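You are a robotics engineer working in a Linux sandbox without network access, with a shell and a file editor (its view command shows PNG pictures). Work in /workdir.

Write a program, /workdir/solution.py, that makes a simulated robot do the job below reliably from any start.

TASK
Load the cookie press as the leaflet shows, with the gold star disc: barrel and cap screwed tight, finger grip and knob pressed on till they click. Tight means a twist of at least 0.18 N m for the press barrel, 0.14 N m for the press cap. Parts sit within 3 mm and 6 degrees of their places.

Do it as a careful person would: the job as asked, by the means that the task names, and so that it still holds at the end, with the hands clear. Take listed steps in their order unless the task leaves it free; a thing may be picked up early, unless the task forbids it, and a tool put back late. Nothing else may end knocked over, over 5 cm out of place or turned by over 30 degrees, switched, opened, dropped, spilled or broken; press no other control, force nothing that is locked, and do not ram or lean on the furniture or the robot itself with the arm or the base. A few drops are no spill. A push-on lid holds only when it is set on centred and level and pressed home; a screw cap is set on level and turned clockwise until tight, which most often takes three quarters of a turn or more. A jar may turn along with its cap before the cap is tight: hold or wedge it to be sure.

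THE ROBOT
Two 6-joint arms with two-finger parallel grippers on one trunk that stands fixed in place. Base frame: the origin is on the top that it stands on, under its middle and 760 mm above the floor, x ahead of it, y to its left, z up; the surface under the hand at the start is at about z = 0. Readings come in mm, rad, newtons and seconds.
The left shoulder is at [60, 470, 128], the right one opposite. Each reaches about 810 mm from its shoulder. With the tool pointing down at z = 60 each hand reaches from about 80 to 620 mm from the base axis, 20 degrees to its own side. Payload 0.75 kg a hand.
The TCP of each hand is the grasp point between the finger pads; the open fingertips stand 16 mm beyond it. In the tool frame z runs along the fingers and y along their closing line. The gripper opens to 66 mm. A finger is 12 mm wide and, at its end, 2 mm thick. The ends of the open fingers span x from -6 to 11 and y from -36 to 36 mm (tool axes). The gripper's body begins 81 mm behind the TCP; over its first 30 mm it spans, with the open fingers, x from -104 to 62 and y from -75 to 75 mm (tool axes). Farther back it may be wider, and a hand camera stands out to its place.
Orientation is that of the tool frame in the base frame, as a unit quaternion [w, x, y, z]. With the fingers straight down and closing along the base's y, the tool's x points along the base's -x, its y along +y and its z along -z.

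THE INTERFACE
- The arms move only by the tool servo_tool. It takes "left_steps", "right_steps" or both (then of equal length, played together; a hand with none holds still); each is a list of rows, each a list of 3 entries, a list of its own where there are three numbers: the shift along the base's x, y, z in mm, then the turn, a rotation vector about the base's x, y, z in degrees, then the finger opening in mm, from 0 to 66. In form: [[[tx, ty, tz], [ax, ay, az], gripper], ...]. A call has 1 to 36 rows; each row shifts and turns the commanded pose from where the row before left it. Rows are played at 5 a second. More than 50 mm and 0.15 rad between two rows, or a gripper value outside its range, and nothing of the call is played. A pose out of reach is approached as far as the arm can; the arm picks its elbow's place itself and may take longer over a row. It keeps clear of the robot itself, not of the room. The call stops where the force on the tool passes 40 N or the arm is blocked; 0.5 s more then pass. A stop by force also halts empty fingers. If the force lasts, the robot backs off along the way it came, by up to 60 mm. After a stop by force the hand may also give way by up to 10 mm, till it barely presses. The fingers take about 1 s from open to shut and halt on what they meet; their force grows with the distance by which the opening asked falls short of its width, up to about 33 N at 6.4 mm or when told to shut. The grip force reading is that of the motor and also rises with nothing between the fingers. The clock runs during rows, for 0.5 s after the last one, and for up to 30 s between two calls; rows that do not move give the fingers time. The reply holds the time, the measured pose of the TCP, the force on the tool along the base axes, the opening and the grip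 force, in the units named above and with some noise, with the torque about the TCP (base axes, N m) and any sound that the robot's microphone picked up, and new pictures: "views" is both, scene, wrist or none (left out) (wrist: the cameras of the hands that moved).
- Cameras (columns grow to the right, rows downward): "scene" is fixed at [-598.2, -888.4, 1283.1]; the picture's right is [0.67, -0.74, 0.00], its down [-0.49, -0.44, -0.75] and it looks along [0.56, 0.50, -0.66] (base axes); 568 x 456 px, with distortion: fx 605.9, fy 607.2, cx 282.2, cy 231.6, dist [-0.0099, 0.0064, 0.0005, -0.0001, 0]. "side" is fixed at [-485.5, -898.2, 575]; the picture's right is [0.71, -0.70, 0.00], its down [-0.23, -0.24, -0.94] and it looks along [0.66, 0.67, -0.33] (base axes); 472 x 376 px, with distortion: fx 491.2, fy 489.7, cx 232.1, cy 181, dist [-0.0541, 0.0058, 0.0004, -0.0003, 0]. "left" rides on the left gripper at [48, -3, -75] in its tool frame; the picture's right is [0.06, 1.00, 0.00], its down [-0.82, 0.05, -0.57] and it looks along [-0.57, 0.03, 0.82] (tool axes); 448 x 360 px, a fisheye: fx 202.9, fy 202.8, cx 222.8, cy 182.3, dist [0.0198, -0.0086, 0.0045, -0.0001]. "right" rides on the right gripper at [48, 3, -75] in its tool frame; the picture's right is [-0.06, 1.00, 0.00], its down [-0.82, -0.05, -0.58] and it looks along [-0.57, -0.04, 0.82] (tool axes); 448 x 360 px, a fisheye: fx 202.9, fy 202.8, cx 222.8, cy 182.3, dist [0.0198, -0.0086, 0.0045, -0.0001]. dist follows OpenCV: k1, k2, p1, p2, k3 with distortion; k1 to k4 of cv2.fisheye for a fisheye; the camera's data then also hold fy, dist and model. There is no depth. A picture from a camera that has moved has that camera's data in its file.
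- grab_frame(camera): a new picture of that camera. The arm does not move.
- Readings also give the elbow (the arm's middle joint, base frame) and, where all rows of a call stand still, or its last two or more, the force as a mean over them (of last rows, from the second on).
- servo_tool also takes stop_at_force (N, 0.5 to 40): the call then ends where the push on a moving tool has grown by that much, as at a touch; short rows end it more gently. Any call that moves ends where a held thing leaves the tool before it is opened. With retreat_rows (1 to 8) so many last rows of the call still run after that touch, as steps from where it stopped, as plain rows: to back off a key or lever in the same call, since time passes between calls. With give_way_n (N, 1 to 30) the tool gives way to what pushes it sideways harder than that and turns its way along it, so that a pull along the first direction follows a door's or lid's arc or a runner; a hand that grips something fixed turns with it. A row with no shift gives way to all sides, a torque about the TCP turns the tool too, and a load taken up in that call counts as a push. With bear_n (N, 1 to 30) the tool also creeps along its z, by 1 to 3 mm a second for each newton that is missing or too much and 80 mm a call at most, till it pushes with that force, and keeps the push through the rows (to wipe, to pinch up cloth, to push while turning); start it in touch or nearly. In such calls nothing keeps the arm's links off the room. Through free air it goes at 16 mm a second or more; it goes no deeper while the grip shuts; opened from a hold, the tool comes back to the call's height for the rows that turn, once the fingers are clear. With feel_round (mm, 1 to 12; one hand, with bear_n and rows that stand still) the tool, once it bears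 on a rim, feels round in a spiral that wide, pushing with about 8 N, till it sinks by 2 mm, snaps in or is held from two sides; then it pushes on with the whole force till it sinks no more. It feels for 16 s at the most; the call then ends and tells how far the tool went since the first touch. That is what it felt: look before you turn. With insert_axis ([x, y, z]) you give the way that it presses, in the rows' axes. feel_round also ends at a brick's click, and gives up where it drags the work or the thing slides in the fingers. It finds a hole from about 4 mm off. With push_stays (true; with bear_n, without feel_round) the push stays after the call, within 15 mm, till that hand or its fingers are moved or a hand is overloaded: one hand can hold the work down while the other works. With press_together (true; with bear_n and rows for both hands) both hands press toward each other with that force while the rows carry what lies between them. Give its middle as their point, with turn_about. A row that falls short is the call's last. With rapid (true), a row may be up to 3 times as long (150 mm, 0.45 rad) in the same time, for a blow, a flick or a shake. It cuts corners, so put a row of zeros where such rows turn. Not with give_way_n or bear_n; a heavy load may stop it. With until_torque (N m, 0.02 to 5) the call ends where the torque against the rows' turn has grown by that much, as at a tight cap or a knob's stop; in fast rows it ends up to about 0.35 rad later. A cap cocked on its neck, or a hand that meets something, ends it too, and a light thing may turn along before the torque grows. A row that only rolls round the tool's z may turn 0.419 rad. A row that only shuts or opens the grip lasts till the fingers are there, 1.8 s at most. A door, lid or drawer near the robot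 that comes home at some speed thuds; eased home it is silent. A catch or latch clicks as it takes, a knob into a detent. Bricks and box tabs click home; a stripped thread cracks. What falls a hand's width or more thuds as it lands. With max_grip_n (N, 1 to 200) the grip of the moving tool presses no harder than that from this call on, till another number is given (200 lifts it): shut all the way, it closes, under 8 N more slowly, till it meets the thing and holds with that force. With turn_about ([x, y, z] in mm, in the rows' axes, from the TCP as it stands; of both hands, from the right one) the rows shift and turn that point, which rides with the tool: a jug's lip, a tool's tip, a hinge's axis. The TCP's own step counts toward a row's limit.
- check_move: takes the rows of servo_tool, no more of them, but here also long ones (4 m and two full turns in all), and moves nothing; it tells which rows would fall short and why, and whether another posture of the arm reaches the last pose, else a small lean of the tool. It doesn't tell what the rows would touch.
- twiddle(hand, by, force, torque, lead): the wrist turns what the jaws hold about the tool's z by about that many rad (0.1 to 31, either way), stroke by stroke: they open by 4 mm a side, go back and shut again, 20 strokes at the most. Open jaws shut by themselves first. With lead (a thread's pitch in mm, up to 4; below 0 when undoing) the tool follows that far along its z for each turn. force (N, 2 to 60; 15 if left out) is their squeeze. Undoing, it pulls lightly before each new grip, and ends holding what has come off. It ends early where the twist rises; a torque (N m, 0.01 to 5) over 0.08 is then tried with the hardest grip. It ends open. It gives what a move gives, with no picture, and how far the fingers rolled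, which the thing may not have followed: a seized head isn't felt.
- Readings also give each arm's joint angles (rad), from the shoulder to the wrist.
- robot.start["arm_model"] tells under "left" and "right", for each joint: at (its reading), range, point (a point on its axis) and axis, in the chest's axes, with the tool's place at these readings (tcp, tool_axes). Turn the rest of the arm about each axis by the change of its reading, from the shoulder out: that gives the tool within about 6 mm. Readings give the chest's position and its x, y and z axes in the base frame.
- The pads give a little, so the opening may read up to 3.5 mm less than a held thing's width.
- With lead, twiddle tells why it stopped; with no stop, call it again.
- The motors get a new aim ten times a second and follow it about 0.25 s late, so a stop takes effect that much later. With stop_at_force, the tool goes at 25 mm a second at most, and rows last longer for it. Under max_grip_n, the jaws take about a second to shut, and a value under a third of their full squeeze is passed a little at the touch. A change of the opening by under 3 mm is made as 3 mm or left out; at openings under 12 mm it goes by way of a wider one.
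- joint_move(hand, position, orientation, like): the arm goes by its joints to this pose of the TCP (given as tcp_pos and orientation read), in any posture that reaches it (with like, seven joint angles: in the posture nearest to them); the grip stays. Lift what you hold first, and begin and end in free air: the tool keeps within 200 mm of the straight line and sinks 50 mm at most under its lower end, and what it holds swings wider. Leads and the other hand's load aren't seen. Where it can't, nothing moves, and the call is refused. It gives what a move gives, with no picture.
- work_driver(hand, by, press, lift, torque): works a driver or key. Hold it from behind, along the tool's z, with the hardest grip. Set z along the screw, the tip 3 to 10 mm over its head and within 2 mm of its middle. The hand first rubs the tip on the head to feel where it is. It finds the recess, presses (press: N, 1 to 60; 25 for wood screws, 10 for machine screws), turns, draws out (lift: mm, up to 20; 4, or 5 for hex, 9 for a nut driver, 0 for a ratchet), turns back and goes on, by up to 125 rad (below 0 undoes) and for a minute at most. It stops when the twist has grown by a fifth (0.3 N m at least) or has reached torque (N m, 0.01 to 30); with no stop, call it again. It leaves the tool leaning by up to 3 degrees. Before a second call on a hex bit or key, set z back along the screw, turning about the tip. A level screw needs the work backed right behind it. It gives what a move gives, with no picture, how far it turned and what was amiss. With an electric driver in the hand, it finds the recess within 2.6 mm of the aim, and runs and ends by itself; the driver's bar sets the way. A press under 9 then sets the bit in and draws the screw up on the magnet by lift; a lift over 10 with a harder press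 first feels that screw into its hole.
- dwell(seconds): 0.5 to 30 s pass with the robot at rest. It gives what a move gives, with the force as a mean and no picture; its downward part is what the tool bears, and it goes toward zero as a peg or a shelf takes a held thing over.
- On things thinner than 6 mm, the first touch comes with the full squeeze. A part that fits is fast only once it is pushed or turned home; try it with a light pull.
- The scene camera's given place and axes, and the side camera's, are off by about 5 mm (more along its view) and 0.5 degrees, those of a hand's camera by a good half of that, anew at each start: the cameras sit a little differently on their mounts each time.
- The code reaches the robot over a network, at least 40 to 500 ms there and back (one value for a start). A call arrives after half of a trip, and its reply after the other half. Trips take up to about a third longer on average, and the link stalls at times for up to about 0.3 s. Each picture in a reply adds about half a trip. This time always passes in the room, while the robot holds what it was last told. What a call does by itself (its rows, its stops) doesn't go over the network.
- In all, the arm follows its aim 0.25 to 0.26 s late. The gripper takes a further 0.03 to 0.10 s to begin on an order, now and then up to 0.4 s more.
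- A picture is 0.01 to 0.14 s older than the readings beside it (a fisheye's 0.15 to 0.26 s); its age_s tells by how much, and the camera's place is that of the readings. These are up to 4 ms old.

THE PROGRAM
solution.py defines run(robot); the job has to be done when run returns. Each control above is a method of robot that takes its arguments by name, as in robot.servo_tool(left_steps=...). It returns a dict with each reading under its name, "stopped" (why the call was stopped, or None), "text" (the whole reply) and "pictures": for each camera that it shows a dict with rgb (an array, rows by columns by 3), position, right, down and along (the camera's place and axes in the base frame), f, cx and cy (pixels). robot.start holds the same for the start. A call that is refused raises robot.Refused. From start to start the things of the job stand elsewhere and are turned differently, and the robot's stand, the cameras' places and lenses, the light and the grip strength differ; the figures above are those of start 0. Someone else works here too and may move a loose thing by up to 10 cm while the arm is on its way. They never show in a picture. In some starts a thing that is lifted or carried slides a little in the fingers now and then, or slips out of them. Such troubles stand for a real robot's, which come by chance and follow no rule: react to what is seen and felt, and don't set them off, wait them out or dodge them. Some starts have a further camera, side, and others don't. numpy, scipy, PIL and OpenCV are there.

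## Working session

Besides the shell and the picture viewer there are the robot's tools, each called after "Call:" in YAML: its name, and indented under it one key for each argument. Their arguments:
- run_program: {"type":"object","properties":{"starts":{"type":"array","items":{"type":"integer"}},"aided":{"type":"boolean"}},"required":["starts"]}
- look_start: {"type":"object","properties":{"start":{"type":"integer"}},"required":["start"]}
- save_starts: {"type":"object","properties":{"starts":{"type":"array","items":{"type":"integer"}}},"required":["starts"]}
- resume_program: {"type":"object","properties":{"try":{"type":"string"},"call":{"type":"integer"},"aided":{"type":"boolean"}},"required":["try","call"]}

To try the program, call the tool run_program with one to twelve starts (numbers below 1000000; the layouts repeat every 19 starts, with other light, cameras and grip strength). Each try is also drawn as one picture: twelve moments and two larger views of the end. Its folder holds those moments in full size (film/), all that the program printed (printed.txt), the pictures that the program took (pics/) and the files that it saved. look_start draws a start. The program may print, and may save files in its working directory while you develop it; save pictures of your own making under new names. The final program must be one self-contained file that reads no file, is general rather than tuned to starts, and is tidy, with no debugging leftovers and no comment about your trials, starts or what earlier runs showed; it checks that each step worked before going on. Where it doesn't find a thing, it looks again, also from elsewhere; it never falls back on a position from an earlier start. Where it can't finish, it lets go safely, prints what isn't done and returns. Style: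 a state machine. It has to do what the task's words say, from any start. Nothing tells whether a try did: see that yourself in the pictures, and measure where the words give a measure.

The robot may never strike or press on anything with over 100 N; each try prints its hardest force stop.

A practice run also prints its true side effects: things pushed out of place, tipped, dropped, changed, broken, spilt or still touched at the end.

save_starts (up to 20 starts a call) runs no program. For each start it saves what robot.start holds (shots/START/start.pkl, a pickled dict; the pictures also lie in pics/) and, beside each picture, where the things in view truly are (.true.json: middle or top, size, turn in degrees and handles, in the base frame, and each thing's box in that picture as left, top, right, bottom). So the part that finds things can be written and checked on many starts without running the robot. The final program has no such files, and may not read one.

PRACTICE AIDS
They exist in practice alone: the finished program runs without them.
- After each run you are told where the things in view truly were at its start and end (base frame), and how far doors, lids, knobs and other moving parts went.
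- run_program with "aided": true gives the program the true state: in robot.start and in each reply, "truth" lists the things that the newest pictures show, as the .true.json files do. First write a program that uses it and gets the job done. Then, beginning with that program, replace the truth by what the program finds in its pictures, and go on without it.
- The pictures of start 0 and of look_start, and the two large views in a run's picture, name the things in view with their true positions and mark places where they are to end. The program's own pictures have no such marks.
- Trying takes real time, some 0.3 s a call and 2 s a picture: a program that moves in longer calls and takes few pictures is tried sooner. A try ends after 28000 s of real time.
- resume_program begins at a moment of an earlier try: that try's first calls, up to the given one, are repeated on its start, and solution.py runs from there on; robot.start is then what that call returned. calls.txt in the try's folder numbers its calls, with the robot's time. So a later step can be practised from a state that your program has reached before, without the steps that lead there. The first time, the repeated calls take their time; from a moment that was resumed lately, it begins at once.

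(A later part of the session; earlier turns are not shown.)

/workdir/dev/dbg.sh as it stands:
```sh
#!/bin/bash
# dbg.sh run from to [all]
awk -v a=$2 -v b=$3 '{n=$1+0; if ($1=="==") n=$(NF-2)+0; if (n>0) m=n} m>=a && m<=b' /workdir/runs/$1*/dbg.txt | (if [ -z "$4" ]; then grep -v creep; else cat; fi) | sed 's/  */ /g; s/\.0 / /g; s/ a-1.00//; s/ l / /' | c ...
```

Call:
run_program:
  starts: [48,50,51,53,55,56,58,59,60,61,62,66]
  aided: true

```text
start 48: the program ran to its end; ended at 898 s after 615 calls; force stops 0; side effects: none; picture: runs/022_start48/film.png
truly, at the start (base frame, mm): cookie press foot middle [180.0, 79.0, 26.0], turned -90.0 degrees; star disc middle [115.0, 179.0, 21.0], turned -90.0 degrees; dough log middle [230.0, 279.0, 51.0], turned -90.0 degrees; press plunger middle [260.0, -46.0, 66.0], turned -90.0 degrees; press barrel middle [260.0, 194.0, 70.0], turned -90.0 degrees; press cap middle [130.0, -31.0, 26.0], turned -90.0 degrees; finger grip middle [285.0, 79.0, 18.0], turned -90.0 degrees; plunger knob middle [220.0, -126.0, 28.0], turned -90.0 degrees; wire bail middle [318.0, 473.0, 299.0], turned to 0.0 degrees (shut 0.0, open 115.0); bottle stopper middle [318.0, 473.0, 305.0], turned 22.0 degrees; glass water bottle middle [318.0, 473.0, 153.0], turned 22.0 degrees; cream jug middle [469.0, -557.0, 73.0], turned -158.0 degrees; beach stone middle [496.0, 510.0, 149.0], turned -49.0 degrees; cup of rice middle [306.0, -473.0, 26.0], turned 2.0 degrees; beach stone middle [531.0, 391.0, 156.0], turned 74.0 degrees; glass globe vase middle [489.0, 439.0, 122.0], turned 2.0 degrees
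truly, at the end (base frame, mm): cookie press foot middle [185.0, 94.0, 26.0], turned -152.0 degrees; star disc middle [186.0, 94.0, 25.0], turned 158.0 degrees; dough log middle [184.0, 96.0, 65.0], turned -115.0 degrees; press plunger middle [185.0, 95.0, 158.0], turned -113.0 degrees; press barrel middle [185.0, 94.0, 83.0], turned -21.0 degrees; press cap middle [185.0, 94.0, 143.0], turned 32.0 degrees; finger grip middle [185.0, 94.0, 151.0], turned -72.0 degrees; plunger knob middle [185.0, 95.0, 216.0], turned -102.0 degrees; cup of rice middle [306.0, -473.0, 26.0], turned 2.0 degrees; orange half middle [271.0, -339.0, 28.0], turned 2.0 degrees; orange half middle [330.0, -302.0, 28.0], turned 2.0 degrees; fruit plate middle [290.0, -303.0, 11.0], turned 2.0 degrees; orange half middle [268.0, -269.0, 28.0], turned 2.0 degrees; bottle stopper middle [318.0, 473.0, 305.0], turned 22.0 degrees; wire bail middle [318.0, 473.0, 299.0], turned to 0.0 degrees (shut 0.0, open 115.0); clover disc middle [115.0, 268.0, 21.0], turned -90.0 degrees
truly, parts that move: wire bail turns from 0 (shut) to 115 (open) degrees: 0 at the start, 0 to 0 on the way, 0 at the end
layout 10
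440 Setback: the finger grip isn't where it was.

start 50: the program ran to its end; ended at 859 s after 639 calls; force stops 0; side effects: none; picture: runs/022_start50/film.png
truly, at the start (base frame, mm): cookie press foot middle [200.0, 79.0, 26.0], turned -87.0 degrees; star disc middle [129.0, 175.0, 21.0], turned -87.0 degrees; dough log middle [238.0, 281.0, 51.0], turned -87.0 degrees; press plunger middle [287.0, -41.0, 66.0], turned -87.0 degrees; press barrel middle [273.0, 198.0, 70.0], turned -87.0 degrees; press cap middle [157.0, -34.0, 26.0], turned -87.0 degrees; finger grip middle [305.0, 85.0, 18.0], turned -87.0 degrees; plunger knob middle [252.0, -123.0, 28.0], turned -87.0 degrees; bottle stopper middle [349.0, 454.0, 305.0], turned 20.0 degrees; wire bail middle [349.0, 454.0, 299.0], turned to 0.0 degrees (shut 0.0, open 115.0); cream jug middle [458.0, -581.0, 73.0], turned -160.0 degrees; cup of rice middle [298.0, -490.0, 26.0], turned 0.0 degrees; orange half middle [330.0, -320.0, 28.0], turned 0.0 degrees; orange half middle [269.0, -355.0, 28.0], turned 0.0 degrees; glass water bottle middle [349.0, 454.0, 153.0], turned 20.0 degrees; fruit plate middle [289.0, -320.0, 11.0], turned 0.0 degrees
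truly, at the end (base frame, mm): cookie press foot middle [193.0, 93.0, 26.0], turned -175.0 degrees; star disc middle [193.0, 92.0, 25.0], turned 135.0 degrees; dough log middle [193.0, 95.0, 65.0], turned -131.0 degrees; press plunger middle [192.0, 93.0, 158.0], turned -118.0 degrees; press barrel middle [193.0, 93.0, 83.0], turned -52.0 degrees; press cap middle [193.0, 93.0, 143.0], turned 28.0 degrees; finger grip middle [193.0, 93.0, 151.0], turned -57.0 degrees; plunger knob middle [192.0, 93.0, 216.0], turned -111.0 degrees; orange half middle [269.0, -355.0, 28.0], turned 0.0 degrees; cup of rice middle [298.0, -490.0, 26.0], turned 0.0 degrees; orange half middle [330.0, -320.0, 28.0], turned 0.0 degrees; orange half middle [269.0, -285.0, 28.0], turned 0.0 degrees; fruit plate middle [289.0, -320.0, 11.0], turned 0.0 degrees; bottle stopper middle [349.0, 454.0, 305.0], turned 20.0 degrees; wire bail middle [349.0, 454.0, 299.0], turned to 0.0 degrees (shut 0.0, open 115.0); clover disc middle [124.0, 265.0, 21.0], turned -87.0 degrees
truly, parts that move: wire bail turns from 0 (shut) to 115 (open) degrees: 0 at the start, 0 to 0 on the way, 0 at the end
layout 12
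328 Setback: the cap isn't where it was.

start 51: the program ran to its end; ended at 942 s after 593 calls; force stops 0; side effects: none; picture: runs/022_start51/film.png
truly, at the start (base frame, mm): cookie press foot middle [212.0, 99.0, 26.0], turned -84.0 degrees; star disc middle [137.0, 191.0, 21.0], turned -84.0 degrees; dough log middle [241.0, 303.0, 51.0], turned -84.0 degrees; press plunger middle [304.0, -18.0, 66.0], turned -84.0 degrees; press barrel middle [280.0, 221.0, 70.0], turned -84.0 degrees; press cap middle [173.0, -16.0, 26.0], turned -84.0 degrees; finger grip middle [316.0, 109.0, 18.0], turned -84.0 degrees; plunger knob middle [272.0, -101.0, 28.0], turned -84.0 degrees; wire bail middle [315.0, 466.0, 299.0], turned to 0.0 degrees (shut 0.0, open 115.0); bottle stopper middle [315.0, 466.0, 305.0], turned 27.0 degrees; glass water bottle middle [315.0, 466.0, 153.0], turned 27.0 degrees; beach stone middle [453.0, 491.0, 160.0], turned -144.0 degrees; beach stone middle [489.0, 403.0, 162.0], turned 116.0 degrees; beach stone middle [492.0, 433.0, 145.0], turned -99.0 degrees; beach stone middle [490.0, 518.0, 149.0], turned -44.0 degrees; beach stone middle [531.0, 498.0, 152.0], turned -162.0 degrees
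truly, at the end (base frame, mm): cookie press foot middle [205.0, 120.0, 26.0], turned -130.0 degrees; star disc middle [205.0, 120.0, 25.0], turned -166.0 degrees; dough log middle [203.0, 121.0, 65.0], turned -96.0 degrees; press plunger middle [205.0, 119.0, 158.0], turned -84.0 degrees; press barrel middle [205.0, 120.0, 83.0], turned 5.0 degrees; press cap middle [205.0, 120.0, 143.0], turned 45.0 degrees; finger grip middle [205.0, 120.0, 151.0], turned 105.0 degrees; plunger knob middle [287.0, -210.0, 17.0], turned -57.0 degrees; orange half middle [339.0, -347.0, 28.0], turned 7.0 degrees; wire bail middle [315.0, 466.0, 299.0], turned to 0.0 degrees (shut 0.0, open 115.0); bottle stopper middle [315.0, 466.0, 305.0], turned 27.0 degrees; cup of rice middle [386.0, -477.0, 26.0], turned 7.0 degrees; orange half middle [331.0, -277.0, 28.0], turned 7.0 degrees; fruit plate middle [355.0, -310.0, 11.0], turned 7.0 degrees; orange half middle [395.0, -305.0, 28.0], turned 7.0 degrees; clover disc middle [128.0, 281.0, 21.0], turned -84.0 degrees
truly, parts that move: wire bail turns from 0 (shut) to 115 (open) degrees: 0 at the start, 0 to 0 on the way, 0 at the end
layout 13
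538 Setback: the left arm stopped in row 6 (left hand): the held thing left the tool; the commanded pose is now the measured one.
552 Setback: the knob isn't where it was.
564 Setback: the knob isn't where it was.
578 Setback: the knob isn't where it was.
590 Setback: the knob isn't where it was.
593 Not done: the knob isn't fitted.

start 53: the program ran to its end; ended at 994 s after 653 calls; force stops 0; side effects: none; picture: runs/022_start53/film.png
truly, at the start (base frame, mm): cookie press foot middle [240.0, 93.0, 26.0], turned -99.0 degrees; star disc middle [192.0, 202.0, 21.0], turned -99.0 degrees; dough log middle [322.0, 282.0, 51.0], turned -99.0 degrees; press plunger middle [299.0, -43.0, 66.0], turned -99.0 degrees; press barrel middle [338.0, 194.0, 70.0], turned -99.0 degrees; press cap middle [173.0, -8.0, 26.0], turned -99.0 degrees; finger grip middle [344.0, 76.0, 18.0], turned -99.0 degrees; plunger knob middle [247.0, -116.0, 28.0], turned -99.0 degrees; cream jug middle [416.0, -583.0, 73.0], turned -168.0 degrees; bottle stopper middle [440.0, 458.0, 305.0], turned 12.0 degrees; wire bail middle [440.0, 458.0, 299.0], turned to 0.0 degrees (shut 0.0, open 115.0); cup of rice middle [269.0, -472.0, 26.0], turned -8.0 degrees; orange half middle [322.0, -308.0, 28.0], turned -8.0 degrees; orange half middle [257.0, -334.0, 28.0], turned -8.0 degrees; juice glass middle [547.0, -298.0, 54.0], turned -98.0 degrees; walnut middle [243.0, -620.0, 23.0], turned 82.0 degrees
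truly, at the end (base frame, mm): cookie press foot middle [230.0, 98.0, 26.0], turned -176.0 degrees; star disc middle [230.0, 99.0, 25.0], turned 158.0 degrees; dough log middle [229.0, 100.0, 65.0], turned -126.0 degrees; press plunger middle [229.0, 98.0, 158.0], turned -126.0 degrees; press barrel middle [230.0, 98.0, 83.0], turned -30.0 degrees; press cap middle [230.0, 98.0, 143.0], turned 4.0 degrees; finger grip middle [230.0, 98.0, 151.0], turned -46.0 degrees; plunger knob middle [229.0, 98.0, 216.0], turned -102.0 degrees; cup of rice middle [269.0, -472.0, 26.0], turned -8.0 degrees; orange half middle [257.0, -334.0, 28.0], turned -8.0 degrees; orange half middle [322.0, -308.0, 28.0], turned -8.0 degrees; fruit plate middle [282.0, -302.0, 11.0], turned -8.0 degrees; orange half middle [266.0, -265.0, 28.0], turned -7.0 degrees; wire bail middle [440.0, 458.0, 299.0], turned to 0.0 degrees (shut 0.0, open 115.0); bottle stopper middle [440.0, 458.0, 305.0], turned 12.0 degrees; clover disc middle [207.0, 290.0, 21.0], turned -99.0 degrees
truly, parts that move: wire bail turns from 0 (shut) to 115 (open) degrees: 0 at the start, 0 to 0 on the way, 0 at the end
layout 15
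327 Setback: the left arm stopped in row 6 (left hand): the held thing left the tool; the commanded pose is now the measured one.

start 55: the program ran to its end; ended at 1346 s after 805 calls; force stops 0; side effects: none; picture: runs/022_start55/film.png
truly, at the start (base frame, mm): cookie press foot middle [190.0, 40.0, 26.0], turned -80.0 degrees; star disc middle [109.0, 127.0, 21.0], turned -80.0 degrees; dough log middle [205.0, 245.0, 51.0], turned -80.0 degrees; press plunger middle [290.0, -70.0, 66.0], turned -80.0 degrees; press barrel middle [249.0, 167.0, 70.0], turned -80.0 degrees; press cap middle [160.0, -77.0, 26.0], turned -80.0 degrees; finger grip middle [293.0, 58.0, 18.0], turned -80.0 degrees; plunger knob middle [265.0, -155.0, 28.0], turned -80.0 degrees; bottle stopper middle [278.0, 420.0, 305.0], turned 28.0 degrees; wire bail middle [278.0, 420.0, 299.0], turned to 0.1 degrees (shut 0.0, open 115.0); beach stone middle [422.0, 406.0, 162.0], turned 56.0 degrees; beach stone middle [455.0, 366.0, 162.0], turned 120.0 degrees; glass water bottle middle [278.0, 420.0, 153.0], turned 28.0 degrees; beach stone middle [456.0, 396.0, 145.0], turned -95.0 degrees; beach stone middle [501.0, 369.0, 156.0], turned 83.0 degrees; glass globe vase middle [452.0, 410.0, 122.0], turned 11.0 degrees
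truly, at the end (base frame, mm): cookie press foot middle [181.0, 50.0, 26.0], turned -138.0 degrees; star disc middle [182.0, 50.0, 25.0], turned 176.0 degrees; dough log middle [180.0, 52.0, 65.0], turned -157.0 degrees; press plunger middle [181.0, 49.0, 158.0], turned -113.0 degrees; press barrel middle [181.0, 50.0, 83.0], turned -1.0 degrees; press cap middle [181.0, 50.0, 143.0], turned -99.0 degrees; finger grip middle [181.0, 50.0, 151.0], turned -59.0 degrees; plunger knob middle [181.0, 49.0, 216.0], turned -56.0 degrees; orange half middle [353.0, -392.0, 28.0], turned 11.0 degrees; orange half middle [340.0, -323.0, 28.0], turned 11.0 degrees; bottle stopper middle [278.0, 420.0, 305.0], turned 28.0 degrees; fruit plate middle [366.0, -354.0, 11.0], turned 11.0 degrees; orange half middle [406.0, -346.0, 28.0], turned 11.0 degrees; cup of rice middle [407.0, -519.0, 26.0], turned 11.0 degrees; clover disc middle [93.0, 215.0, 21.0], turned -80.0 degrees; glass water bottle middle [278.0, 420.0, 153.0], turned 28.0 degrees
truly, parts that move: wire bail turns from 0 (shut) to 115 (open) degrees: 0.1 at the start, 0.1 to 0.1 on the way, 0.1 at the end
layout 17
192 Setback: the left arm stopped in row 5 (left hand): the held thing left the tool; the commanded pose is now the measured one.
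249 Setback: the dough isn't where it was.
259 Setback: the dough isn't where it was.
285 Setback: the left arm stopped in row 5 (left hand): the held thing left the tool; the commanded pose is now the measured one.
427 Setback: the plunger slid in the fingers.

start 56: the program ran to its end; ended at 920 s after 605 calls; force stops 0; side effects: none; picture: runs/022_start56/film.png
truly, at the start (base frame, mm): cookie press foot middle [198.0, 115.0, 26.0], turned -87.0 degrees; star disc middle [128.0, 212.0, 21.0], turned -87.0 degrees; dough log middle [238.0, 318.0, 51.0], turned -87.0 degrees; press plunger middle [284.0, -6.0, 66.0], turned -87.0 degrees; press barrel middle [272.0, 234.0, 70.0], turned -87.0 degrees; press cap middle [153.0, 3.0, 26.0], turned -87.0 degrees; finger grip middle [303.0, 121.0, 18.0], turned -87.0 degrees; plunger knob middle [248.0, -87.0, 28.0], turned -87.0 degrees; bottle stopper middle [321.0, 475.0, 305.0], turned 24.0 degrees; wire bail middle [321.0, 475.0, 299.0], turned to 0.0 degrees (shut 0.0, open 115.0); cream jug middle [502.0, -551.0, 73.0], turned -156.0 degrees; cup of rice middle [337.0, -471.0, 26.0], turned 4.0 degrees; glass water bottle middle [321.0, 475.0, 153.0], turned 24.0 degrees; walnut middle [341.0, -621.0, 23.0], turned 94.0 degrees; walnut middle [303.0, -603.0, 23.0], turned -146.0 degrees; orange half middle [298.0, -338.0, 28.0], turned 4.0 degrees
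truly, at the end (base frame, mm): cookie press foot middle [194.0, 131.0, 26.0], turned 160.0 degrees; star disc middle [194.0, 130.0, 25.0], turned 113.0 degrees; dough log middle [193.0, 132.0, 65.0], turned -172.0 degrees; press plunger middle [194.0, 132.0, 158.0], turned -172.0 degrees; press barrel middle [194.0, 131.0, 83.0], turned -75.0 degrees; press cap middle [194.0, 132.0, 143.0], turned -22.0 degrees; finger grip middle [194.0, 132.0, 151.0], turned 105.0 degrees; plunger knob middle [194.0, 132.0, 216.0], turned -110.0 degrees; orange half middle [298.0, -338.0, 28.0], turned 4.0 degrees; cup of rice middle [337.0, -471.0, 26.0], turned 4.0 degrees; bottle stopper middle [321.0, 475.0, 305.0], turned 24.0 degrees; orange half middle [294.0, -269.0, 28.0], turned 4.0 degrees; fruit plate middle [316.0, -302.0, 11.0], turned 4.0 degrees; orange half middle [357.0, -300.0, 28.0], turned 4.0 degrees; clover disc middle [124.0, 302.0, 21.0], turned -87.0 degrees; walnut middle [303.0, -603.0, 23.0], turned -146.0 degrees
truly, parts that move: wire bail turns from 0 (shut) to 115 (open) degrees: 0 at the start, 0 to 0 on the way, 0 at the end
layout 18

start 58: the program ran to its end; ended at 311 s after 151 calls; force stops 3, the hardest at 41 N; side effects: stone bowl was pushed out of place; picture: runs/022_start58/film.png
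truly, at the start (base frame, mm): cookie press foot middle [211.0, 62.0, 26.0], turned -80.0 degrees; star disc middle [130.0, 149.0, 21.0], turned -80.0 degrees; dough log middle [227.0, 267.0, 51.0], turned -80.0 degrees; press plunger middle [310.0, -48.0, 66.0], turned -80.0 degrees; press barrel middle [270.0, 188.0, 70.0], turned -80.0 degrees; press cap middle [180.0, -55.0, 26.0], turned -80.0 degrees; finger grip middle [314.0, 79.0, 18.0], turned -80.0 degrees; plunger knob middle [284.0, -134.0, 28.0], turned -80.0 degrees; bottle stopper middle [307.0, 450.0, 305.0], turned 28.0 degrees; wire bail middle [307.0, 450.0, 299.0], turned to 0.0 degrees (shut 0.0, open 115.0); cup of rice middle [400.0, -491.0, 26.0], turned 8.0 degrees; orange half middle [350.0, -362.0, 28.0], turned 8.0 degrees; orange half middle [405.0, -319.0, 28.0], turned 8.0 degrees; walnut middle [377.0, -625.0, 23.0], turned -142.0 degrees; glass water bottle middle [307.0, 450.0, 153.0], turned 28.0 degrees; cream jug middle [571.0, -557.0, 73.0], turned -152.0 degrees
truly, at the end (base frame, mm): cookie press foot middle [211.0, 62.0, 26.0], turned -80.0 degrees; star disc middle [211.0, 61.0, 25.0], turned -131.0 degrees; dough log middle [171.0, 362.0, 39.0], turned -150.0 degrees; press plunger middle [310.0, -48.0, 66.0], turned -80.0 degrees; press barrel middle [426.0, 299.0, 26.0], turned 9.0 degrees; press cap middle [180.0, -55.0, 26.0], turned -80.0 degrees; finger grip middle [314.0, 79.0, 18.0], turned -80.0 degrees; plunger knob middle [284.0, -134.0, 28.0], turned -80.0 degrees; orange half middle [350.0, -362.0, 28.0], turned 8.0 degrees; bottle stopper middle [306.0, 450.0, 305.0], turned 28.0 degrees; wire bail middle [306.0, 450.0, 299.0], turned to 0.0 degrees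 (shut 0.0, open 115.0); orange half middle [340.0, -293.0, 28.0], turned 9.0 degrees; cup of rice middle [400.0, -491.0, 26.0], turned 8.0 degrees; fruit plate middle [365.0, -325.0, 11.0], turned 8.0 degrees; orange half middle [405.0, -319.0, 28.0], turned 8.0 degrees; clover disc middle [115.0, 238.0, 21.0], turned -80.0 degrees
truly, parts that move: wire bail turns from 0 (shut) to 115 (open) degrees: 0 at the start, 0 to 0 on the way, 0 at the end
layout 1
28 INJECT star disc (30, 0, 0)
31 Setback: the star disc fell out of the fingers.
100 INJECT barrel (30, 0, 0)
103 Setback: the barrel fell out of the fingers.
116 Setback: the left arm stopped in row 27 (left hand): the arm was blocked (hand on something outside); the commanded pose is now the measured one.
128 Setback: the left arm stopped in row 28 (left hand): the force on the tool passed its limit at 40 N (the readings are from after the stop); the commanded pose is now the measured one.
138 Setback: the left arm stopped in row 29 (left hand): the force on the tool passed its limit at 41 N (the readings are from after the stop); the commanded pose is now the measured one.
148 Setback: the left arm stopped in row 33 (left hand): the force on the tool passed its limit at 40 N (the readings are from after the stop); the commanded pose is now the measured one.
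151 Not done: the barrel isn't fitted.
151 Not done: the dough isn't fitted.
151 Not done: the plunger isn't fitted.
151 Not done: the cap isn't fitted.
151 Not done: the finger grip isn't fitted.
151 Not done: the knob isn't fitted.

start 59: the program ran to its end; ended at 892 s after 443 calls; force stops 0; side effects: press dough was dropped, not set down; press barrel was dropped, not set down; press plunger was dropped, not set down; picture: runs/022_start59/film.png
truly, at the start (base frame, mm): cookie press foot middle [221.0, 48.0, 26.0], turned -86.0 degrees; star disc middle [148.0, 143.0, 21.0], turned -86.0 degrees; dough log middle [256.0, 251.0, 51.0], turned -86.0 degrees; press plunger middle [309.0, -71.0, 66.0], turned -86.0 degrees; press barrel middle [292.0, 168.0, 70.0], turned -86.0 degrees; press cap middle [179.0, -66.0, 26.0], turned -86.0 degrees; finger grip middle [325.0, 55.0, 18.0], turned -86.0 degrees; plunger knob middle [275.0, -154.0, 28.0], turned -86.0 degrees; bottle stopper middle [354.0, 442.0, 305.0], turned 22.0 degrees; wire bail middle [354.0, 442.0, 299.0], turned to 0.0 degrees (shut 0.0, open 115.0); glass water bottle middle [354.0, 442.0, 153.0], turned 22.0 degrees; baking board middle [240.0, 49.0, 10.0], turned -86.0 degrees; beach stone middle [495.0, 408.0, 162.0], turned 48.0 degrees; beach stone middle [522.0, 363.0, 162.0], turned 111.0 degrees; beach stone middle [527.0, 393.0, 145.0], turned -104.0 degrees; beach stone middle [549.0, 314.0, 130.0], turned 8.0 degrees
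truly, at the end (base frame, mm): cookie press foot middle [220.0, 51.0, 26.0], turned -121.0 degrees; star disc middle [220.0, 51.0, 25.0], turned -175.0 degrees; dough log middle [220.0, 51.0, 65.0], turned 69.0 degrees; press plunger middle [225.0, -39.0, 26.0], turned -121.0 degrees; press barrel middle [220.0, 51.0, 83.0], turned 10.0 degrees; press cap middle [179.0, -66.0, 26.0], turned -86.0 degrees; finger grip middle [325.0, 55.0, 18.0], turned -86.0 degrees; plunger knob middle [275.0, -154.0, 28.0], turned -86.0 degrees; orange half middle [304.0, -370.0, 28.0], turned 2.0 degrees; orange half middle [302.0, -300.0, 28.0], turned 2.0 degrees; orange half middle [364.0, -333.0, 28.0], turned 2.0 degrees; cup of rice middle [339.0, -504.0, 26.0], turned 2.0 degrees; fruit plate middle [323.0, -334.0, 11.0], turned 2.0 degrees; wire bail middle [354.0, 442.0, 299.0], turned to 0.0 degrees (shut 0.0, open 115.0); bottle stopper middle [354.0, 442.0, 305.0], turned 22.0 degrees; clover disc middle [142.0, 230.0, 21.0], turned -26.0 degrees
truly, parts that move: wire bail turns from 0 (shut) to 115 (open) degrees: 0 at the start, 0 to 0 on the way, 0 at the end
layout 2
30 INJECT star disc (80, 0, 0)
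33 Setback: the star disc fell out of the fingers.
95 INJECT barrel (80, 0, 0)
98 Setback: the barrel fell out of the fingers.
248 INJECT dough (80, 0, 0)
251 Setback: the dough fell out of the fingers.
399 INJECT plunger (80, 0, 0)
402 Setback: the plunger fell out of the fingers.
413 Setback: the plunger is out of reach.
422 Setback: the plunger is out of reach.
431 Setback: the plunger is out of reach.
440 Setback: the plunger is out of reach.
443 Not done: the plunger isn't fitted.
443 Not done: the cap isn't fitted.
443 Not done: the finger grip isn't fitted.
443 Not done: the knob isn't fitted.

start 60: the program ran to its end; ended at 1451 s after 862 calls; force stops 0; side effects: none; picture: runs/022_start60/film.png
truly, at the start (base frame, mm): cookie press foot middle [188.0, 47.0, 26.0], turned -85.0 degrees; star disc middle [116.0, 141.0, 21.0], turned -85.0 degrees; dough log middle [222.0, 250.0, 51.0], turned -85.0 degrees; press plunger middle [278.0, -72.0, 66.0], turned -85.0 degrees; press barrel middle [259.0, 168.0, 70.0], turned -85.0 degrees; press cap middle [147.0, -67.0, 26.0], turned -85.0 degrees; finger grip middle [293.0, 55.0, 18.0], turned -85.0 degrees; plunger knob middle [244.0, -155.0, 28.0], turned -85.0 degrees; wire bail middle [308.0, 406.0, 299.0], turned to 0.0 degrees (shut 0.0, open 115.0); bottle stopper middle [308.0, 406.0, 305.0], turned 24.0 degrees; beach stone middle [447.0, 424.0, 160.0], turned -147.0 degrees; beach stone middle [451.0, 378.0, 162.0], turned 50.0 degrees; beach stone middle [485.0, 449.0, 149.0], turned -47.0 degrees; beach stone middle [483.0, 364.0, 145.0], turned -102.0 degrees; beach stone middle [525.0, 427.0, 152.0], turned -165.0 degrees; glass water bottle middle [308.0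, 406.0, 153.0], turned 24.0 degrees
truly, at the end (base frame, mm): cookie press foot middle [193.0, 58.0, 26.0], turned -150.0 degrees; star disc middle [194.0, 59.0, 25.0], turned 117.0 degrees; dough log middle [194.0, 59.0, 65.0], turned -116.0 degrees; press plunger middle [193.0, 59.0, 158.0], turned -97.0 degrees; press barrel middle [193.0, 58.0, 83.0], turned -21.0 degrees; press cap middle [193.0, 58.0, 143.0], turned 24.0 degrees; finger grip middle [193.0, 58.0, 151.0], turned 124.0 degrees; plunger knob middle [193.0, 59.0, 216.0], turned -108.0 degrees; orange half middle [292.0, -407.0, 28.0], turned 4.0 degrees; orange half middle [287.0, -338.0, 28.0], turned 4.0 degrees; orange half middle [350.0, -368.0, 28.0], turned 4.0 degrees; fruit plate middle [310.0, -371.0, 11.0], turned 4.0 degrees; bottle stopper middle [308.0, 406.0, 305.0], turned 24.0 degrees; cup of rice middle [332.0, -540.0, 26.0], turned 4.0 degrees; clover disc middle [109.0, 231.0, 21.0], turned -85.0 degrees; glass water bottle middle [308.0, 406.0, 153.0], turned 24.0 degrees
truly, parts that move: wire bail turns from 0 (shut) to 115 (open) degrees: 0 at the start, 0 to 0 on the way, 0 at the end
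layout 3
31 INJECT star disc (0, 0, 1)
34 Setback: the star disc fell out of the fingers.
47 Setback: the star disc isn't where it was.
69 Setback: the left arm stopped in row 3 (left hand): the held thing left the tool; the commanded pose is now the measured one.
336 INJECT plunger (0, 0, 0)
339 Setback: the plunger fell out of the fingers.
420 Setback: the left arm stopped in row 6 (left hand): the held thing left the tool; the commanded pose is now the measured one.
721 INJECT knob (0, 0, 0)
724 Setback: the knob fell out of the fingers.

start 61: the program ran to its end; ended at 1311 s after 801 calls; force stops 0; side effects: none; picture: runs/022_start61/film.png
truly, at the start (base frame, mm): cookie press foot middle [202.0, 104.0, 26.0], turned -89.0 degrees; star disc middle [136.0, 203.0, 21.0], turned -89.0 degrees; dough log middle [250.0, 305.0, 51.0], turned -89.0 degrees; press plunger middle [283.0, -20.0, 66.0], turned -89.0 degrees; press barrel middle [281.0, 220.0, 70.0], turned -89.0 degrees; press cap middle [153.0, -7.0, 26.0], turned -89.0 degrees; finger grip middle [307.0, 105.0, 18.0], turned -89.0 degrees; plunger knob middle [244.0, -101.0, 28.0], turned -89.0 degrees; wire bail middle [346.0, 463.0, 299.0], turned to 0.0 degrees (shut 0.0, open 115.0); bottle stopper middle [346.0, 463.0, 305.0], turned 21.0 degrees; glass water bottle middle [346.0, 463.0, 153.0], turned 21.0 degrees; beach stone middle [486.0, 427.0, 162.0], turned 46.0 degrees; cream jug middle [473.0, -570.0, 73.0], turned -159.0 degrees; beach stone middle [485.0, 473.0, 160.0], turned -150.0 degrees; cup of rice middle [312.0, -482.0, 26.0], turned 1.0 degrees; beach stone middle [557.0, 376.0, 156.0], turned 73.0 degrees
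truly, at the end (base frame, mm): cookie press foot middle [194.0, 126.0, 26.0], turned -152.0 degrees; star disc middle [195.0, 127.0, 25.0], turned 158.0 degrees; dough log middle [192.0, 126.0, 65.0], turned -120.0 degrees; press plunger middle [194.0, 127.0, 158.0], turned -110.0 degrees; press barrel middle [194.0, 126.0, 83.0], turned -69.0 degrees; press cap middle [194.0, 126.0, 143.0], turned 27.0 degrees; finger grip middle [194.0, 126.0, 151.0], turned 105.0 degrees; plunger knob middle [238.0, 16.0, 28.0], turned -100.0 degrees; orange half middle [280.0, -347.0, 28.0], turned 1.0 degrees; cup of rice middle [312.0, -482.0, 26.0], turned 1.0 degrees; wire bail middle [346.0, 463.0, 299.0], turned to 0.0 degrees (shut 0.0, open 115.0); bottle stopper middle [346.0, 463.0, 305.0], turned 21.0 degrees; orange half middle [341.0, -312.0, 28.0], turned 1.0 degrees; fruit plate middle [300.0, -312.0, 11.0], turned 1.0 degrees; orange half middle [280.0, -277.0, 28.0], turned 1.0 degrees; clover disc middle [135.0, 293.0, 21.0], turned -89.0 degrees
truly, parts that move: wire bail turns from 0 (shut) to 115 (open) degrees: 0 at the start, 0 to 0 on the way, 0 at the end
layout 4
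75 INJECT barrel (10, 40, 1)
78 Setback: the barrel fell out of the fingers.
91 Setback: the barrel isn't where it was.
101 Setback: the barrel isn't where it was.
116 Setback: the barrel isn't where it was.
718 INJECT knob (20, 70, 1)
721 Setback: the knob fell out of the fingers.
737 Setback: the knob isn't where it was.
749 Setback: the knob isn't where it was.
761 Setback: the knob isn't where it was.
772 Setback: the knob isn't where it was.
785 Setback: the knob isn't where it was.
797 Setback: the knob isn't where it was.
801 Not done: the knob isn't fitted.

start 62: the program ran to its end; ended at 1163 s after 827 calls; force stops 0; side effects: none; picture: runs/022_start62/film.png
truly, at the start (base frame, mm): cookie press foot middle [222.0, 36.0, 26.0], turned -100.0 degrees; star disc middle [176.0, 146.0, 21.0], turned -100.0 degrees; dough log middle [307.0, 224.0, 51.0], turned -100.0 degrees; press plunger middle [279.0, -101.0, 66.0], turned -100.0 degrees; press barrel middle [321.0, 135.0, 70.0], turned -100.0 degrees; press cap middle [154.0, -64.0, 26.0], turned -100.0 degrees; finger grip middle [326.0, 17.0, 18.0], turned -100.0 degrees; plunger knob middle [225.0, -173.0, 28.0], turned -100.0 degrees; wire bail middle [421.0, 384.0, 299.0], turned to 0.0 degrees (shut 0.0, open 115.0); bottle stopper middle [421.0, 384.0, 305.0], turned 13.0 degrees; glass water bottle middle [421.0, 384.0, 153.0], turned 13.0 degrees; baking board middle [242.0, 32.0, 10.0], turned -100.0 degrees; beach stone middle [555.0, 328.0, 162.0], turned 39.0 degrees; beach stone middle [560.0, 374.0, 160.0], turned -158.0 degrees; beach stone middle [574.0, 280.0, 162.0], turned 102.0 degrees; beach stone middle [584.0, 308.0, 145.0], turned -113.0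 degrees
truly, at the end (base frame, mm): cookie press foot middle [224.0, 48.0, 26.0], turned -158.0 degrees; star disc middle [223.0, 48.0, 25.0], turned 163.0 degrees; dough log middle [223.0, 49.0, 65.0], turned 101.0 degrees; press plunger middle [224.0, 48.0, 158.0], turned -60.0 degrees; press barrel middle [224.0, 48.0, 83.0], turned -24.0 degrees; press cap middle [224.0, 48.0, 143.0], turned 38.0 degrees; finger grip middle [224.0, 48.0, 151.0], turned -46.0 degrees; plunger knob middle [224.0, 48.0, 216.0], turned -88.0 degrees; orange half middle [245.0, -410.0, 28.0], turned -7.0 degrees; orange half middle [310.0, -383.0, 28.0], turned -7.0 degrees; orange half middle [254.0, -341.0, 28.0], turned -7.0 degrees; fruit plate middle [270.0, -378.0, 11.0], turned -7.0 degrees; wire bail middle [421.0, 384.0, 299.0], turned to 0.0 degrees (shut 0.0, open 115.0); bottle stopper middle [421.0, 384.0, 305.0], turned 13.0 degrees; cup of rice middle [258.0, -548.0, 26.0], turned -7.0 degrees; glass water bottle middle [421.0, 384.0, 153.0], turned 13.0 degrees
truly, parts that move: wire bail turns from 0 (shut) to 115 (open) degrees: 0 at the start, 0 to 0 on the way, 0 at the end
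layout 5
202 INJECT dough (10, 45, 1)
205 Setback: the dough fell out of the fingers.
351 INJECT plunger (20, 65, 1)
354 Setback: the plunger fell out of the fingers.

start 66: the program ran to its end; ended at 931 s after 680 calls; force stops 0; side effects: none; picture: runs/022_start66/film.png
truly, at the start (base frame, mm): cookie press foot middle [223.0, 71.0, 26.0], turned -92.0 degrees; star disc middle [161.0, 173.0, 21.0], turned -92.0 degrees; dough log middle [279.0, 270.0, 51.0], turned -92.0 degrees; press plunger middle [300.0, -56.0, 66.0], turned -92.0 degrees; press barrel middle [306.0, 184.0, 70.0], turned -92.0 degrees; press cap middle [170.0, -37.0, 26.0], turned -92.0 degrees; finger grip middle [328.0, 68.0, 18.0], turned -92.0 degrees; plunger knob middle [258.0, -135.0, 28.0], turned -92.0 degrees; bottle stopper middle [367.0, 417.0, 305.0], turned 22.0 degrees; wire bail middle [367.0, 417.0, 299.0], turned to 0.0 degrees (shut 0.0, open 115.0); cup of rice middle [348.0, -529.0, 26.0], turned 2.0 degrees; orange half middle [314.0, -395.0, 28.0], turned 2.0 degrees; orange half middle [374.0, -359.0, 28.0], turned 2.0 degrees; glass water bottle middle [367.0, 417.0, 153.0], turned 22.0 degrees; cream jug middle [510.0, -615.0, 73.0], turned -158.0 degrees; fruit plate middle [333.0, -360.0, 11.0], turned 2.0 degrees
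truly, at the end (base frame, mm): cookie press foot middle [220.0, 80.0, 26.0], turned -153.0 degrees; star disc middle [220.0, 81.0, 25.0], turned 158.0 degrees; dough log middle [219.0, 80.0, 65.0], turned -127.0 degrees; press plunger middle [220.0, 80.0, 158.0], turned -135.0 degrees; press barrel middle [220.0, 80.0, 83.0], turned -19.0 degrees; press cap middle [220.0, 80.0, 143.0], turned 121.0 degrees; finger grip middle [220.0, 80.0, 151.0], turned -56.0 degrees; plunger knob middle [220.0, 80.0, 216.0], turned -104.0 degrees; orange half middle [314.0, -395.0, 28.0], turned 2.0 degrees; bottle stopper middle [367.0, 417.0, 305.0], turned 22.0 degrees; wire bail middle [367.0, 417.0, 299.0], turned to 0.0 degrees (shut 0.0, open 115.0); orange half middle [312.0, -325.0, 28.0], turned 2.0 degrees; fruit plate middle [333.0, -360.0, 11.0], turned 2.0 degrees; orange half middle [374.0, -359.0, 28.0], turned 2.0 degrees; cup of rice middle [348.0, -529.0, 26.0], turned 2.0 degrees; clover disc middle [164.0, 263.0, 21.0], turned -92.0 degrees
truly, parts that move: wire bail turns from 0 (shut) to 115 (open) degrees: 0 at the start, 0 to 0 on the way, 0 at the end
layout 9
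29 INJECT star disc (0, 0, 0)
32 Setback: the star disc fell out of the fingers.
335 INJECT cap (40, 70, 1)
338 Setback: the cap fell out of the fingers.
498 INJECT finger grip (60, 70, 1)
501 Setback: the finger grip fell out of the fingers.
```

```bash
cd /workdir; dev/dbg.sh 022_start51 530 566 | cut -c1-170; cat dev/pics.py dev/crop.py
```

```text
533 look knob [273.8 -105.4 12.1] t0 a0.91 (true [272 -102 12] y-84 t0) 
534 grip 0 200 force 32.8 F [-0.7 5.1 0.1] Tz 0.01 w 33.8 
535 look knob [272.9 -105.9 12.1] t0.2 a0.80 (true [271 -101 12] y-84 t1) plunger [208.3 116 104.1] t0.2 (true [205 119 104] y-84 t0) rel [8.6 0.2 34.3 -18.9 -0.4]
536 glide [271 -104 74] [0.3 0.5 3.7] yaw -60 lean 19 F [-0.4 0.2 -2.5] Tz -0.01 w 33.8 
537 look knob [272.6 -106.3 38.5] t0.3 a0.75 (true [271 -102 38] y-84 t1) plunger [208.3 116 104.1] t0.2 (true [205 119 104] y-84 t0) rel [8.6 0.3 34.3 -18.8 -0.6]
== CARRY knob t 786 call 537 cpu 59
538 SAYS Setback: the left arm stopped in row 6 (left hand): the held thing left the tool; the commanded pose is now the measured one.
== RECOVER knob t 789 call 538 cpu 59
539 grip 0 force 25 F [2.9 -7 2.9] Tz -0.03 w 0 
540 grip 66 force 0.1 F [1.1 -3.6 1.3] Tz 0.01 w 66 
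541 glide [271 -100 201] [-0.3 -0.5 0.6] yaw -60 lean 19 F [-2.3 9.1 -3.6] Tz 0.02 w 66 
== SURVEY knob t 795 call 541 cpu 59
543 look 
545 look 
547 look 
549 look knob [284.5 -221.1 9.6] t68 (true [287 -210 -1] y-57 t3) 
== PLAN knob t 814 call 549 cpu 66
== PICK knob t 818 call 550 cpu 75
552 look knob [284.5 -221.1 9.6] t68 a0.43 (true [287 -210 -1] y-57 t3) 
552 SAYS Setback: the knob isn't where it was.
== RECOVER knob t 830 call 552 cpu 76
553 r grip 66 force 0 F [-3.7 -3.8 0.4] Tz -0.04 w 66 
554 r glide [297 -194 168] [-0.7 0 1.8] yaw 70 lean 38 F [0.9 0.4 -2.3] Tz 0.02 w 66 
== SURVEY knob t 839 call 555 cpu 76
557 look knob [284.1 -225 9.6] t68 a0.59 (true [287 -210 -1] y-57 t3) 
559 look knob [283.7 -224.4 9.6] t68 a0.50 (true [287 -210 -1] y-57 t3) 
561 look knob [283.9 -224.7 9.6] t68 a0.74 (true [287 -210 -1] y-57 t3) 
== PLAN knob t 849 call 561 cpu 78
== PICK knob t 852 call 562 cpu 86
564 look knob [284 -224.7 9.6] t68 a0.32 (true [287 -210 -1] y-57 t3) LOW knob 0.32 
564 SAYS Setback: the knob isn't where it was.
== RECOVER knob t 865 call 564 cpu 87
565 r grip 66 force 0.1 F [-2.8 -4.6 0.5] Tz -0.03 w 66 
566 r glide [298 -197 167] [-0.6 -1.7 2.9] yaw 65 lean 39 F [0.4 1.1 -2.4] Tz -0.02 w 66 
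# pics.py run cols scale calls...
from lib import *
import os as _os
run=sys.argv[1]; cols=int(sys.argv[2]); s=float(sys.argv[3]); ims=[]
for c in sys.argv[4:]:
    f=f'/workdir/runs/{run}/ov/{c}.jpg'
    if _os.path.exists(f): im=cv2.imread(f)
    else: im=(255*(rgb_of(getlog(run),int(c.rstrip('r'))-first_call(run))[...,::-1]/255.)**.8).astype('u1')
    im=cv2.resize(im,(int(448*s),int(360*s)),interpolation=cv2.INTER_AREA if im.shape[1]>448*s else cv2.INTER_CUBIC); cv2.putText(im,c,(3,16),0,.6,(0,255,255)); ims.append(im)
ims+=[0*ims[0]]*(-len(ims)%cols)
cv2.imwrite('/workdir/v/a.png',np.vstack([np.hstack(ims[i:i+cols]) for i in range(0,len(ims),cols)]))
# crop.py run cols x0 y0 w h zoom calls...   (overlay crops; coordinates in camera pixels)
import sys,glob,cv2,numpy as np
run=glob.glob('/workdir/runs/'+sys.argv[1]+'*')[0]; cols,x,y,w,h=map(int,sys.argv[2:7]); z=float(sys.argv[7]); ims=[]
for c in sys.argv[8:]:
    im=cv2.imread(f'{run}/ov/{c}.jpg')[2*y:2*(y+h),2*x:2*(x+w)]; im=cv2.resize(im,None,fx=z/2,fy=z/2,interpolation=cv2.INTER_CUBIC if z>2 else cv2.INTER_AREA); cv2.putText(im,c,(3,16),0,.6,(0,255,255)); ims.append(im)
ims+=[0*ims[0]]*(-len(ims)%cols)
cv2.imwrite('/workdir/v/a.png',np.vstack([np.hstack(ims[i:i+cols]) for i in range(0,len(ims),cols)]))
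```

```bash
cd /workdir/dev; python3 pics.py 022_start51 3 1.2 543 545 549 552 561 564
```

```text
(no output)
```

View /workdir/v/a.png

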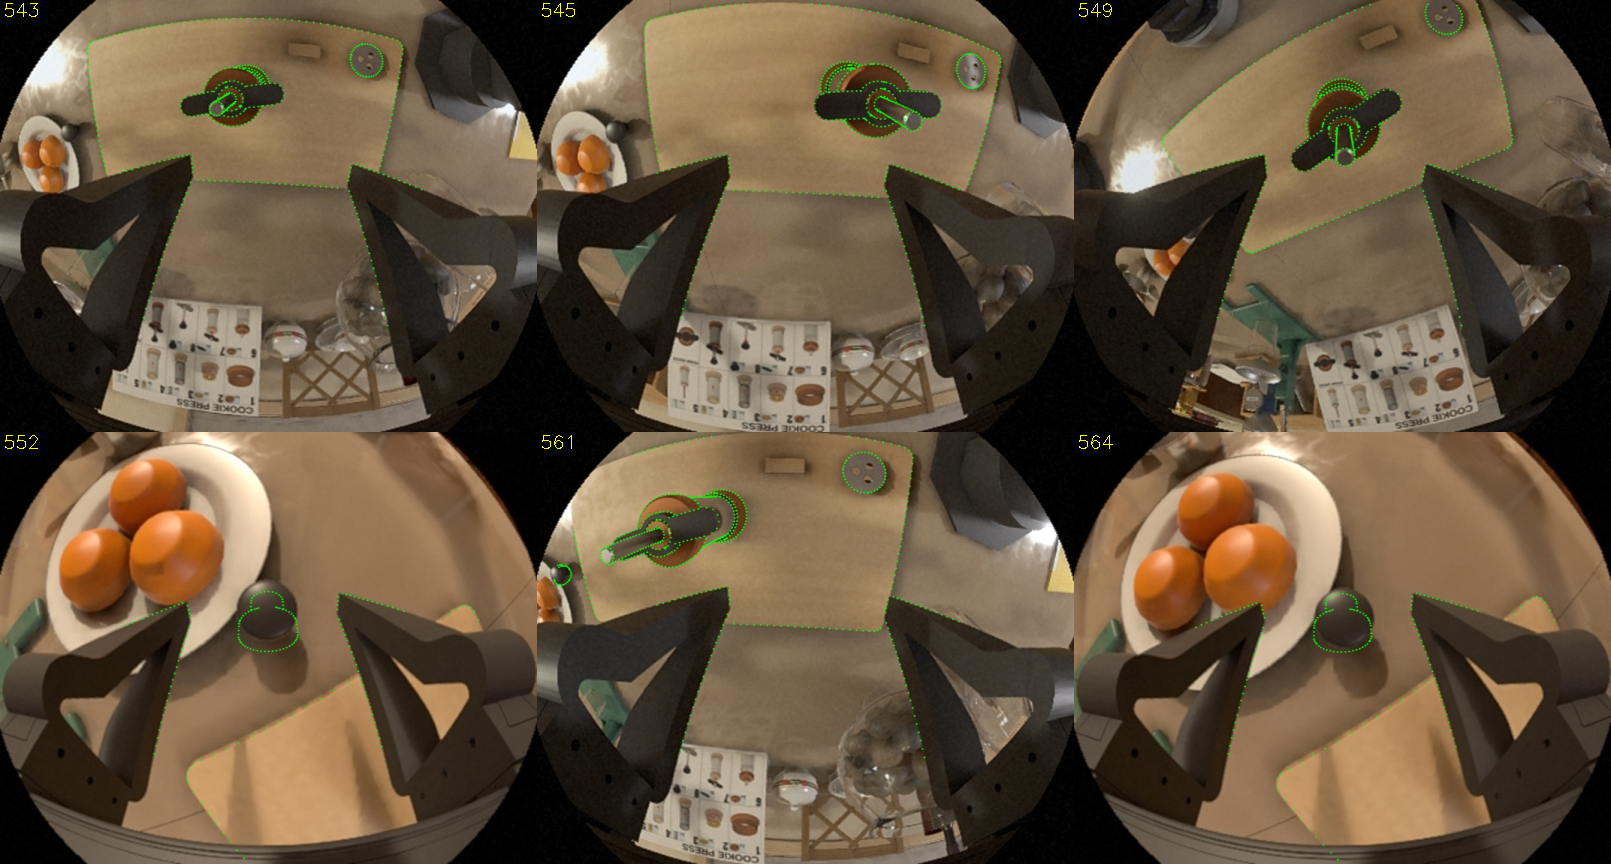

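```bash
cd /workdir; dev/dbg.sh 022_start61 78 135 | grep -E "look [a-z]|SAYS" | cut -c1-110;  dev/dbg.sh 022_start61 721 750 | grep -E "look [a-z]|SAYS" | cut -c1-110; dev/dbg.sh 022_start55 186 300 | grep -E "look [a-z]|SAYS|==|grip 0" | cut -c1-100; cd dev; python3 pics.py 022_start61 3 1.2 89 91 101 116 735 737
```

```text
78 SAYS Setback: the barrel fell out of the fingers.
89 look barrel [108.2 327.6 -0.0] t0 a0.45 (true [216 230 3] y-150 t90) 
91 look barrel [108.2 327.6 -0.0] t0 a0.31 (true [216 230 3] y-150 t90) LOW barrel 0.31 
91 SAYS Setback: the barrel isn't where it was.
95 look barrel [110.9 328.4 0.0] t0 a0.58 (true [216 230 3] y-150 t90) 
97 look barrel [110.9 328.4 0.0] t0 a0.26 (true [216 230 3] y-150 t90) LOW barrel 0.26 
99 look barrel [110.9 328.4 0.0] t0 a0.48 (true [216 230 3] y-150 t90) 
101 look barrel [110.9 328.4 0.0] t0 a0.23 (true [216 230 3] y-150 t90) LOW barrel 0.23 
101 SAYS Setback: the barrel isn't where it was.
105 look barrel [112 327.6 0.0] t0 a0.54 (true [216 230 3] y-150 t90) 
107 look barrel [112 327.5 0.0] t0 a0.35 (true [216 230 3] y-150 t90) 
109 look barrel [112 327.6 0.0] t0 a0.43 (true [216 230 3] y-150 t90) 
113 look barrel [98 -212.6 0.0] t0 (true [216 230 3] y-150 t90) 
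116 look barrel [98 -212.6 0.0] t0 a0.04 (true [216 230 3] y-150 t90) LOW barrel 0.04 
116 SAYS Setback: the barrel isn't where it was.
121 look barrel [98 -212.6 0.0] t0 (true [216 230 3] y-150 t90) 
123 look barrel [98 -212.6 0.0] t0 (true [216 230 3] y-150 t90) 
125 look barrel [98 -212.6 0.0] t0 (true [216 230 3] y-150 t90) 
127 look barrel [243.4 183.3 37.3] t90 a0.95 (true [216 230 3] y-150 t90) 
130 look barrel [243.4 183.1 37.3] t90 a0.88 (true [216 230 3] y-150 t90) 
132 look barrel [243.5 183.1 37.3] t90 a0.91 (true [216 230 3] y-150 t90) 
721 SAYS Setback: the knob fell out of the fingers.
732 look knob [234.4 23.3 12.0] t0 a0.88 (true [238 16 12] y-100 t180) 
735 look knob [233.1 15.8 12.0] t0 a0.50 (true [238 16 12] y-100 t180) 
737 look knob [233.2 15.8 12.0] t0 a0.17 (true [238 16 12] y-100 t180) LOW grip 0.27 LOW knob 0.17 
737 SAYS Setback: the knob isn't where it was.
741 look knob [235 23.6 12.0] t0 a0.93 (true [238 16 12] y-100 t180) 
743 look knob [235 22.2 12.0] t0 a0.74 (true [238 16 12] y-100 t180) 
745 look knob [235 22.3 12.0] t0 a0.82 (true [238 16 12] y-100 t180) 
749 look knob [235 22.3 12.0] t0 a0.38 (true [238 16 12] y-100 t180) LOW grip 0.29 
749 SAYS Setback: the knob isn't where it was.
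189 look dough [211.8 247 11.9] t0 a0.86 (true [205 245 12] y-80 t0) 
190 grip 0 6 force 3.3 F [0.1 -0.2 0.1] Tz -0.04 w 37 
191 look dough [211.4 246.8 11.9] t0.4 a0.85 (true [204 244 12] y-80 t0) barrel [201.7 42.5 26.1] t0
192 SAYS Setback: the left arm stopped in row 5 (left hand): the held thing left the tool; the comma
== RECOVER dough t 328 call 192 cpu 25
193 grip 0 force 25.9 F [-0.3 0.7 0.6] Tz -0.01 w 0 
== SURVEY dough t 334 call 195 cpu 25
203 look dough [223.2 255.6 33.0] t90 a1.00 (true [249 275 4] y-55 t90) 
== PLAN dough t 354 call 203 cpu 31
== PICK dough t 358 call 204 cpu 40
206 look dough [224.1 255.1 33.0] t90 a0.81 (true [249 275 4] y-55 t90) 
208 look dough [224.1 255 33.0] t90 a0.77 (true [249 275 4] y-55 t90) 
215 look dough [224 254.9 33.0] t90 a0.74 (true [249 275 4] y-55 t90) 
216 grip 0 6 force 3.3 F [-0.6 0.8 0.6] Tz 0.03 w 36.6 
217 look dough [223.2 255.7 32.7] t89.8 a0.74 (true [248 276 4] y-54 t90) barrel [201.6 42.3 26.0] t
219 look dough [222.4 256.4 60.6] t89.1 a0.82 (true [248 276 33] y-55 t89) barrel [201.6 42.3 26.0] 
== STAND dough t 392 call 219 cpu 42
221 look dough [184.8 240.6 64.8] t91.2 a0.71 (true [217 238 36] y-90 t91) barrel [201.6 42.3 26.0] 
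223 look dough [167.6 226.9 61.5] t89.5 a0.72 (true [192 202 34] y-127 t89) barrel [201.6 42.3 26.0]
== RECOVER dough t 420 call 238 cpu 43
== SURVEY dough t 424 call 240 cpu 43
243 look dough [181 195.2 12.0] t0 a0.62 (true [192 202 4] y-127 t90) 
245 look dough [181.2 195.2 12.0] t0 a0.50 (true [192 202 4] y-127 t90) 
247 look dough [181 195.2 12.0] t0 a0.59 (true [192 202 4] y-127 t90) 
== PLAN dough t 444 call 247 cpu 46
== PICK dough t 444 call 247 cpu 47
249 look dough [181 195.2 12.0] t0 a0.34 (true [192 202 4] y-127 t90) LOW dough 0.34 
249 SAYS Setback: the dough isn't where it was.
== RECOVER dough t 450 call 249 cpu 48
== SURVEY dough t 455 call 251 cpu 48
253 look dough [181.4 194.7 12.0] t0 a0.53 (true [192 202 4] y-127 t90) 
255 look dough [181.4 194.7 12.0] t0 a0.42 (true [192 202 4] y-127 t90) 
257 look dough [181.1 194.7 12.0] t0 a0.45 (true [192 202 4] y-127 t90) 
== PLAN dough t 468 call 257 cpu 50
== PICK dough t 468 call 257 cpu 51
259 look dough [181.1 194.7 12.0] t0 a0.39 (true [192 202 4] y-127 t90) 
259 SAYS Setback: the dough isn't where it was.
== RECOVER dough t 475 call 259 cpu 52
== SURVEY dough t 479 call 261 cpu 52
263 look dough [181.2 195 12.0] t0 a0.56 (true [192 202 4] y-127 t90) 
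265 look dough [181.2 195 12.0] t0 a0.42 (true [192 202 4] y-127 t90) 
267 look dough [181.3 194.6 12.0] t0 a0.56 (true [192 202 4] y-127 t90) 
269 look dough [168.9 227.3 33.0] t90 a0.89 (true [192 202 4] y-127 t90) 
== PLAN dough t 499 call 269 cpu 57
== PICK dough t 503 call 270 cpu 67
272 look dough [169.1 227.1 33.0] t90 a0.77 (true [192 202 4] y-127 t90) 
274 look dough [169.1 227.1 33.0] t90 a0.81 (true [192 202 4] y-127 t90) 
282 look dough [169.1 227.1 32.9] t90 a0.77 (true [192 202 4] y-127 t90) 
283 grip 0 6 force 4.1 F [1.1 1 2.3] Tz 0.00 w 36.3 
284 look dough [169.4 227.9 32.7] t89.7 a0.86 (true [192 202 4] y-127 t90) barrel [202 42.6 25.9] t0
285 SAYS Setback: the left arm stopped in row 5 (left hand): the held thing left the tool; the comma
== RECOVER dough t 536 call 285 cpu 69
286 grip 0 force 23.6 F [0.4 -1.6 -0.1] Tz 0.00 w 0 
== SURVEY dough t 542 call 288 cpu 69
296 look dough [176.7 222.4 33.0] t90 a0.86 (true [200 197 4] y-127 t90) 
== PLAN dough t 561 call 296 cpu 74
== PICK dough t 565 call 297 cpu 84
299 look dough [176.6 222.4 33.0] t90 a0.84 (true [200 197 4] y-127 t90) 
```

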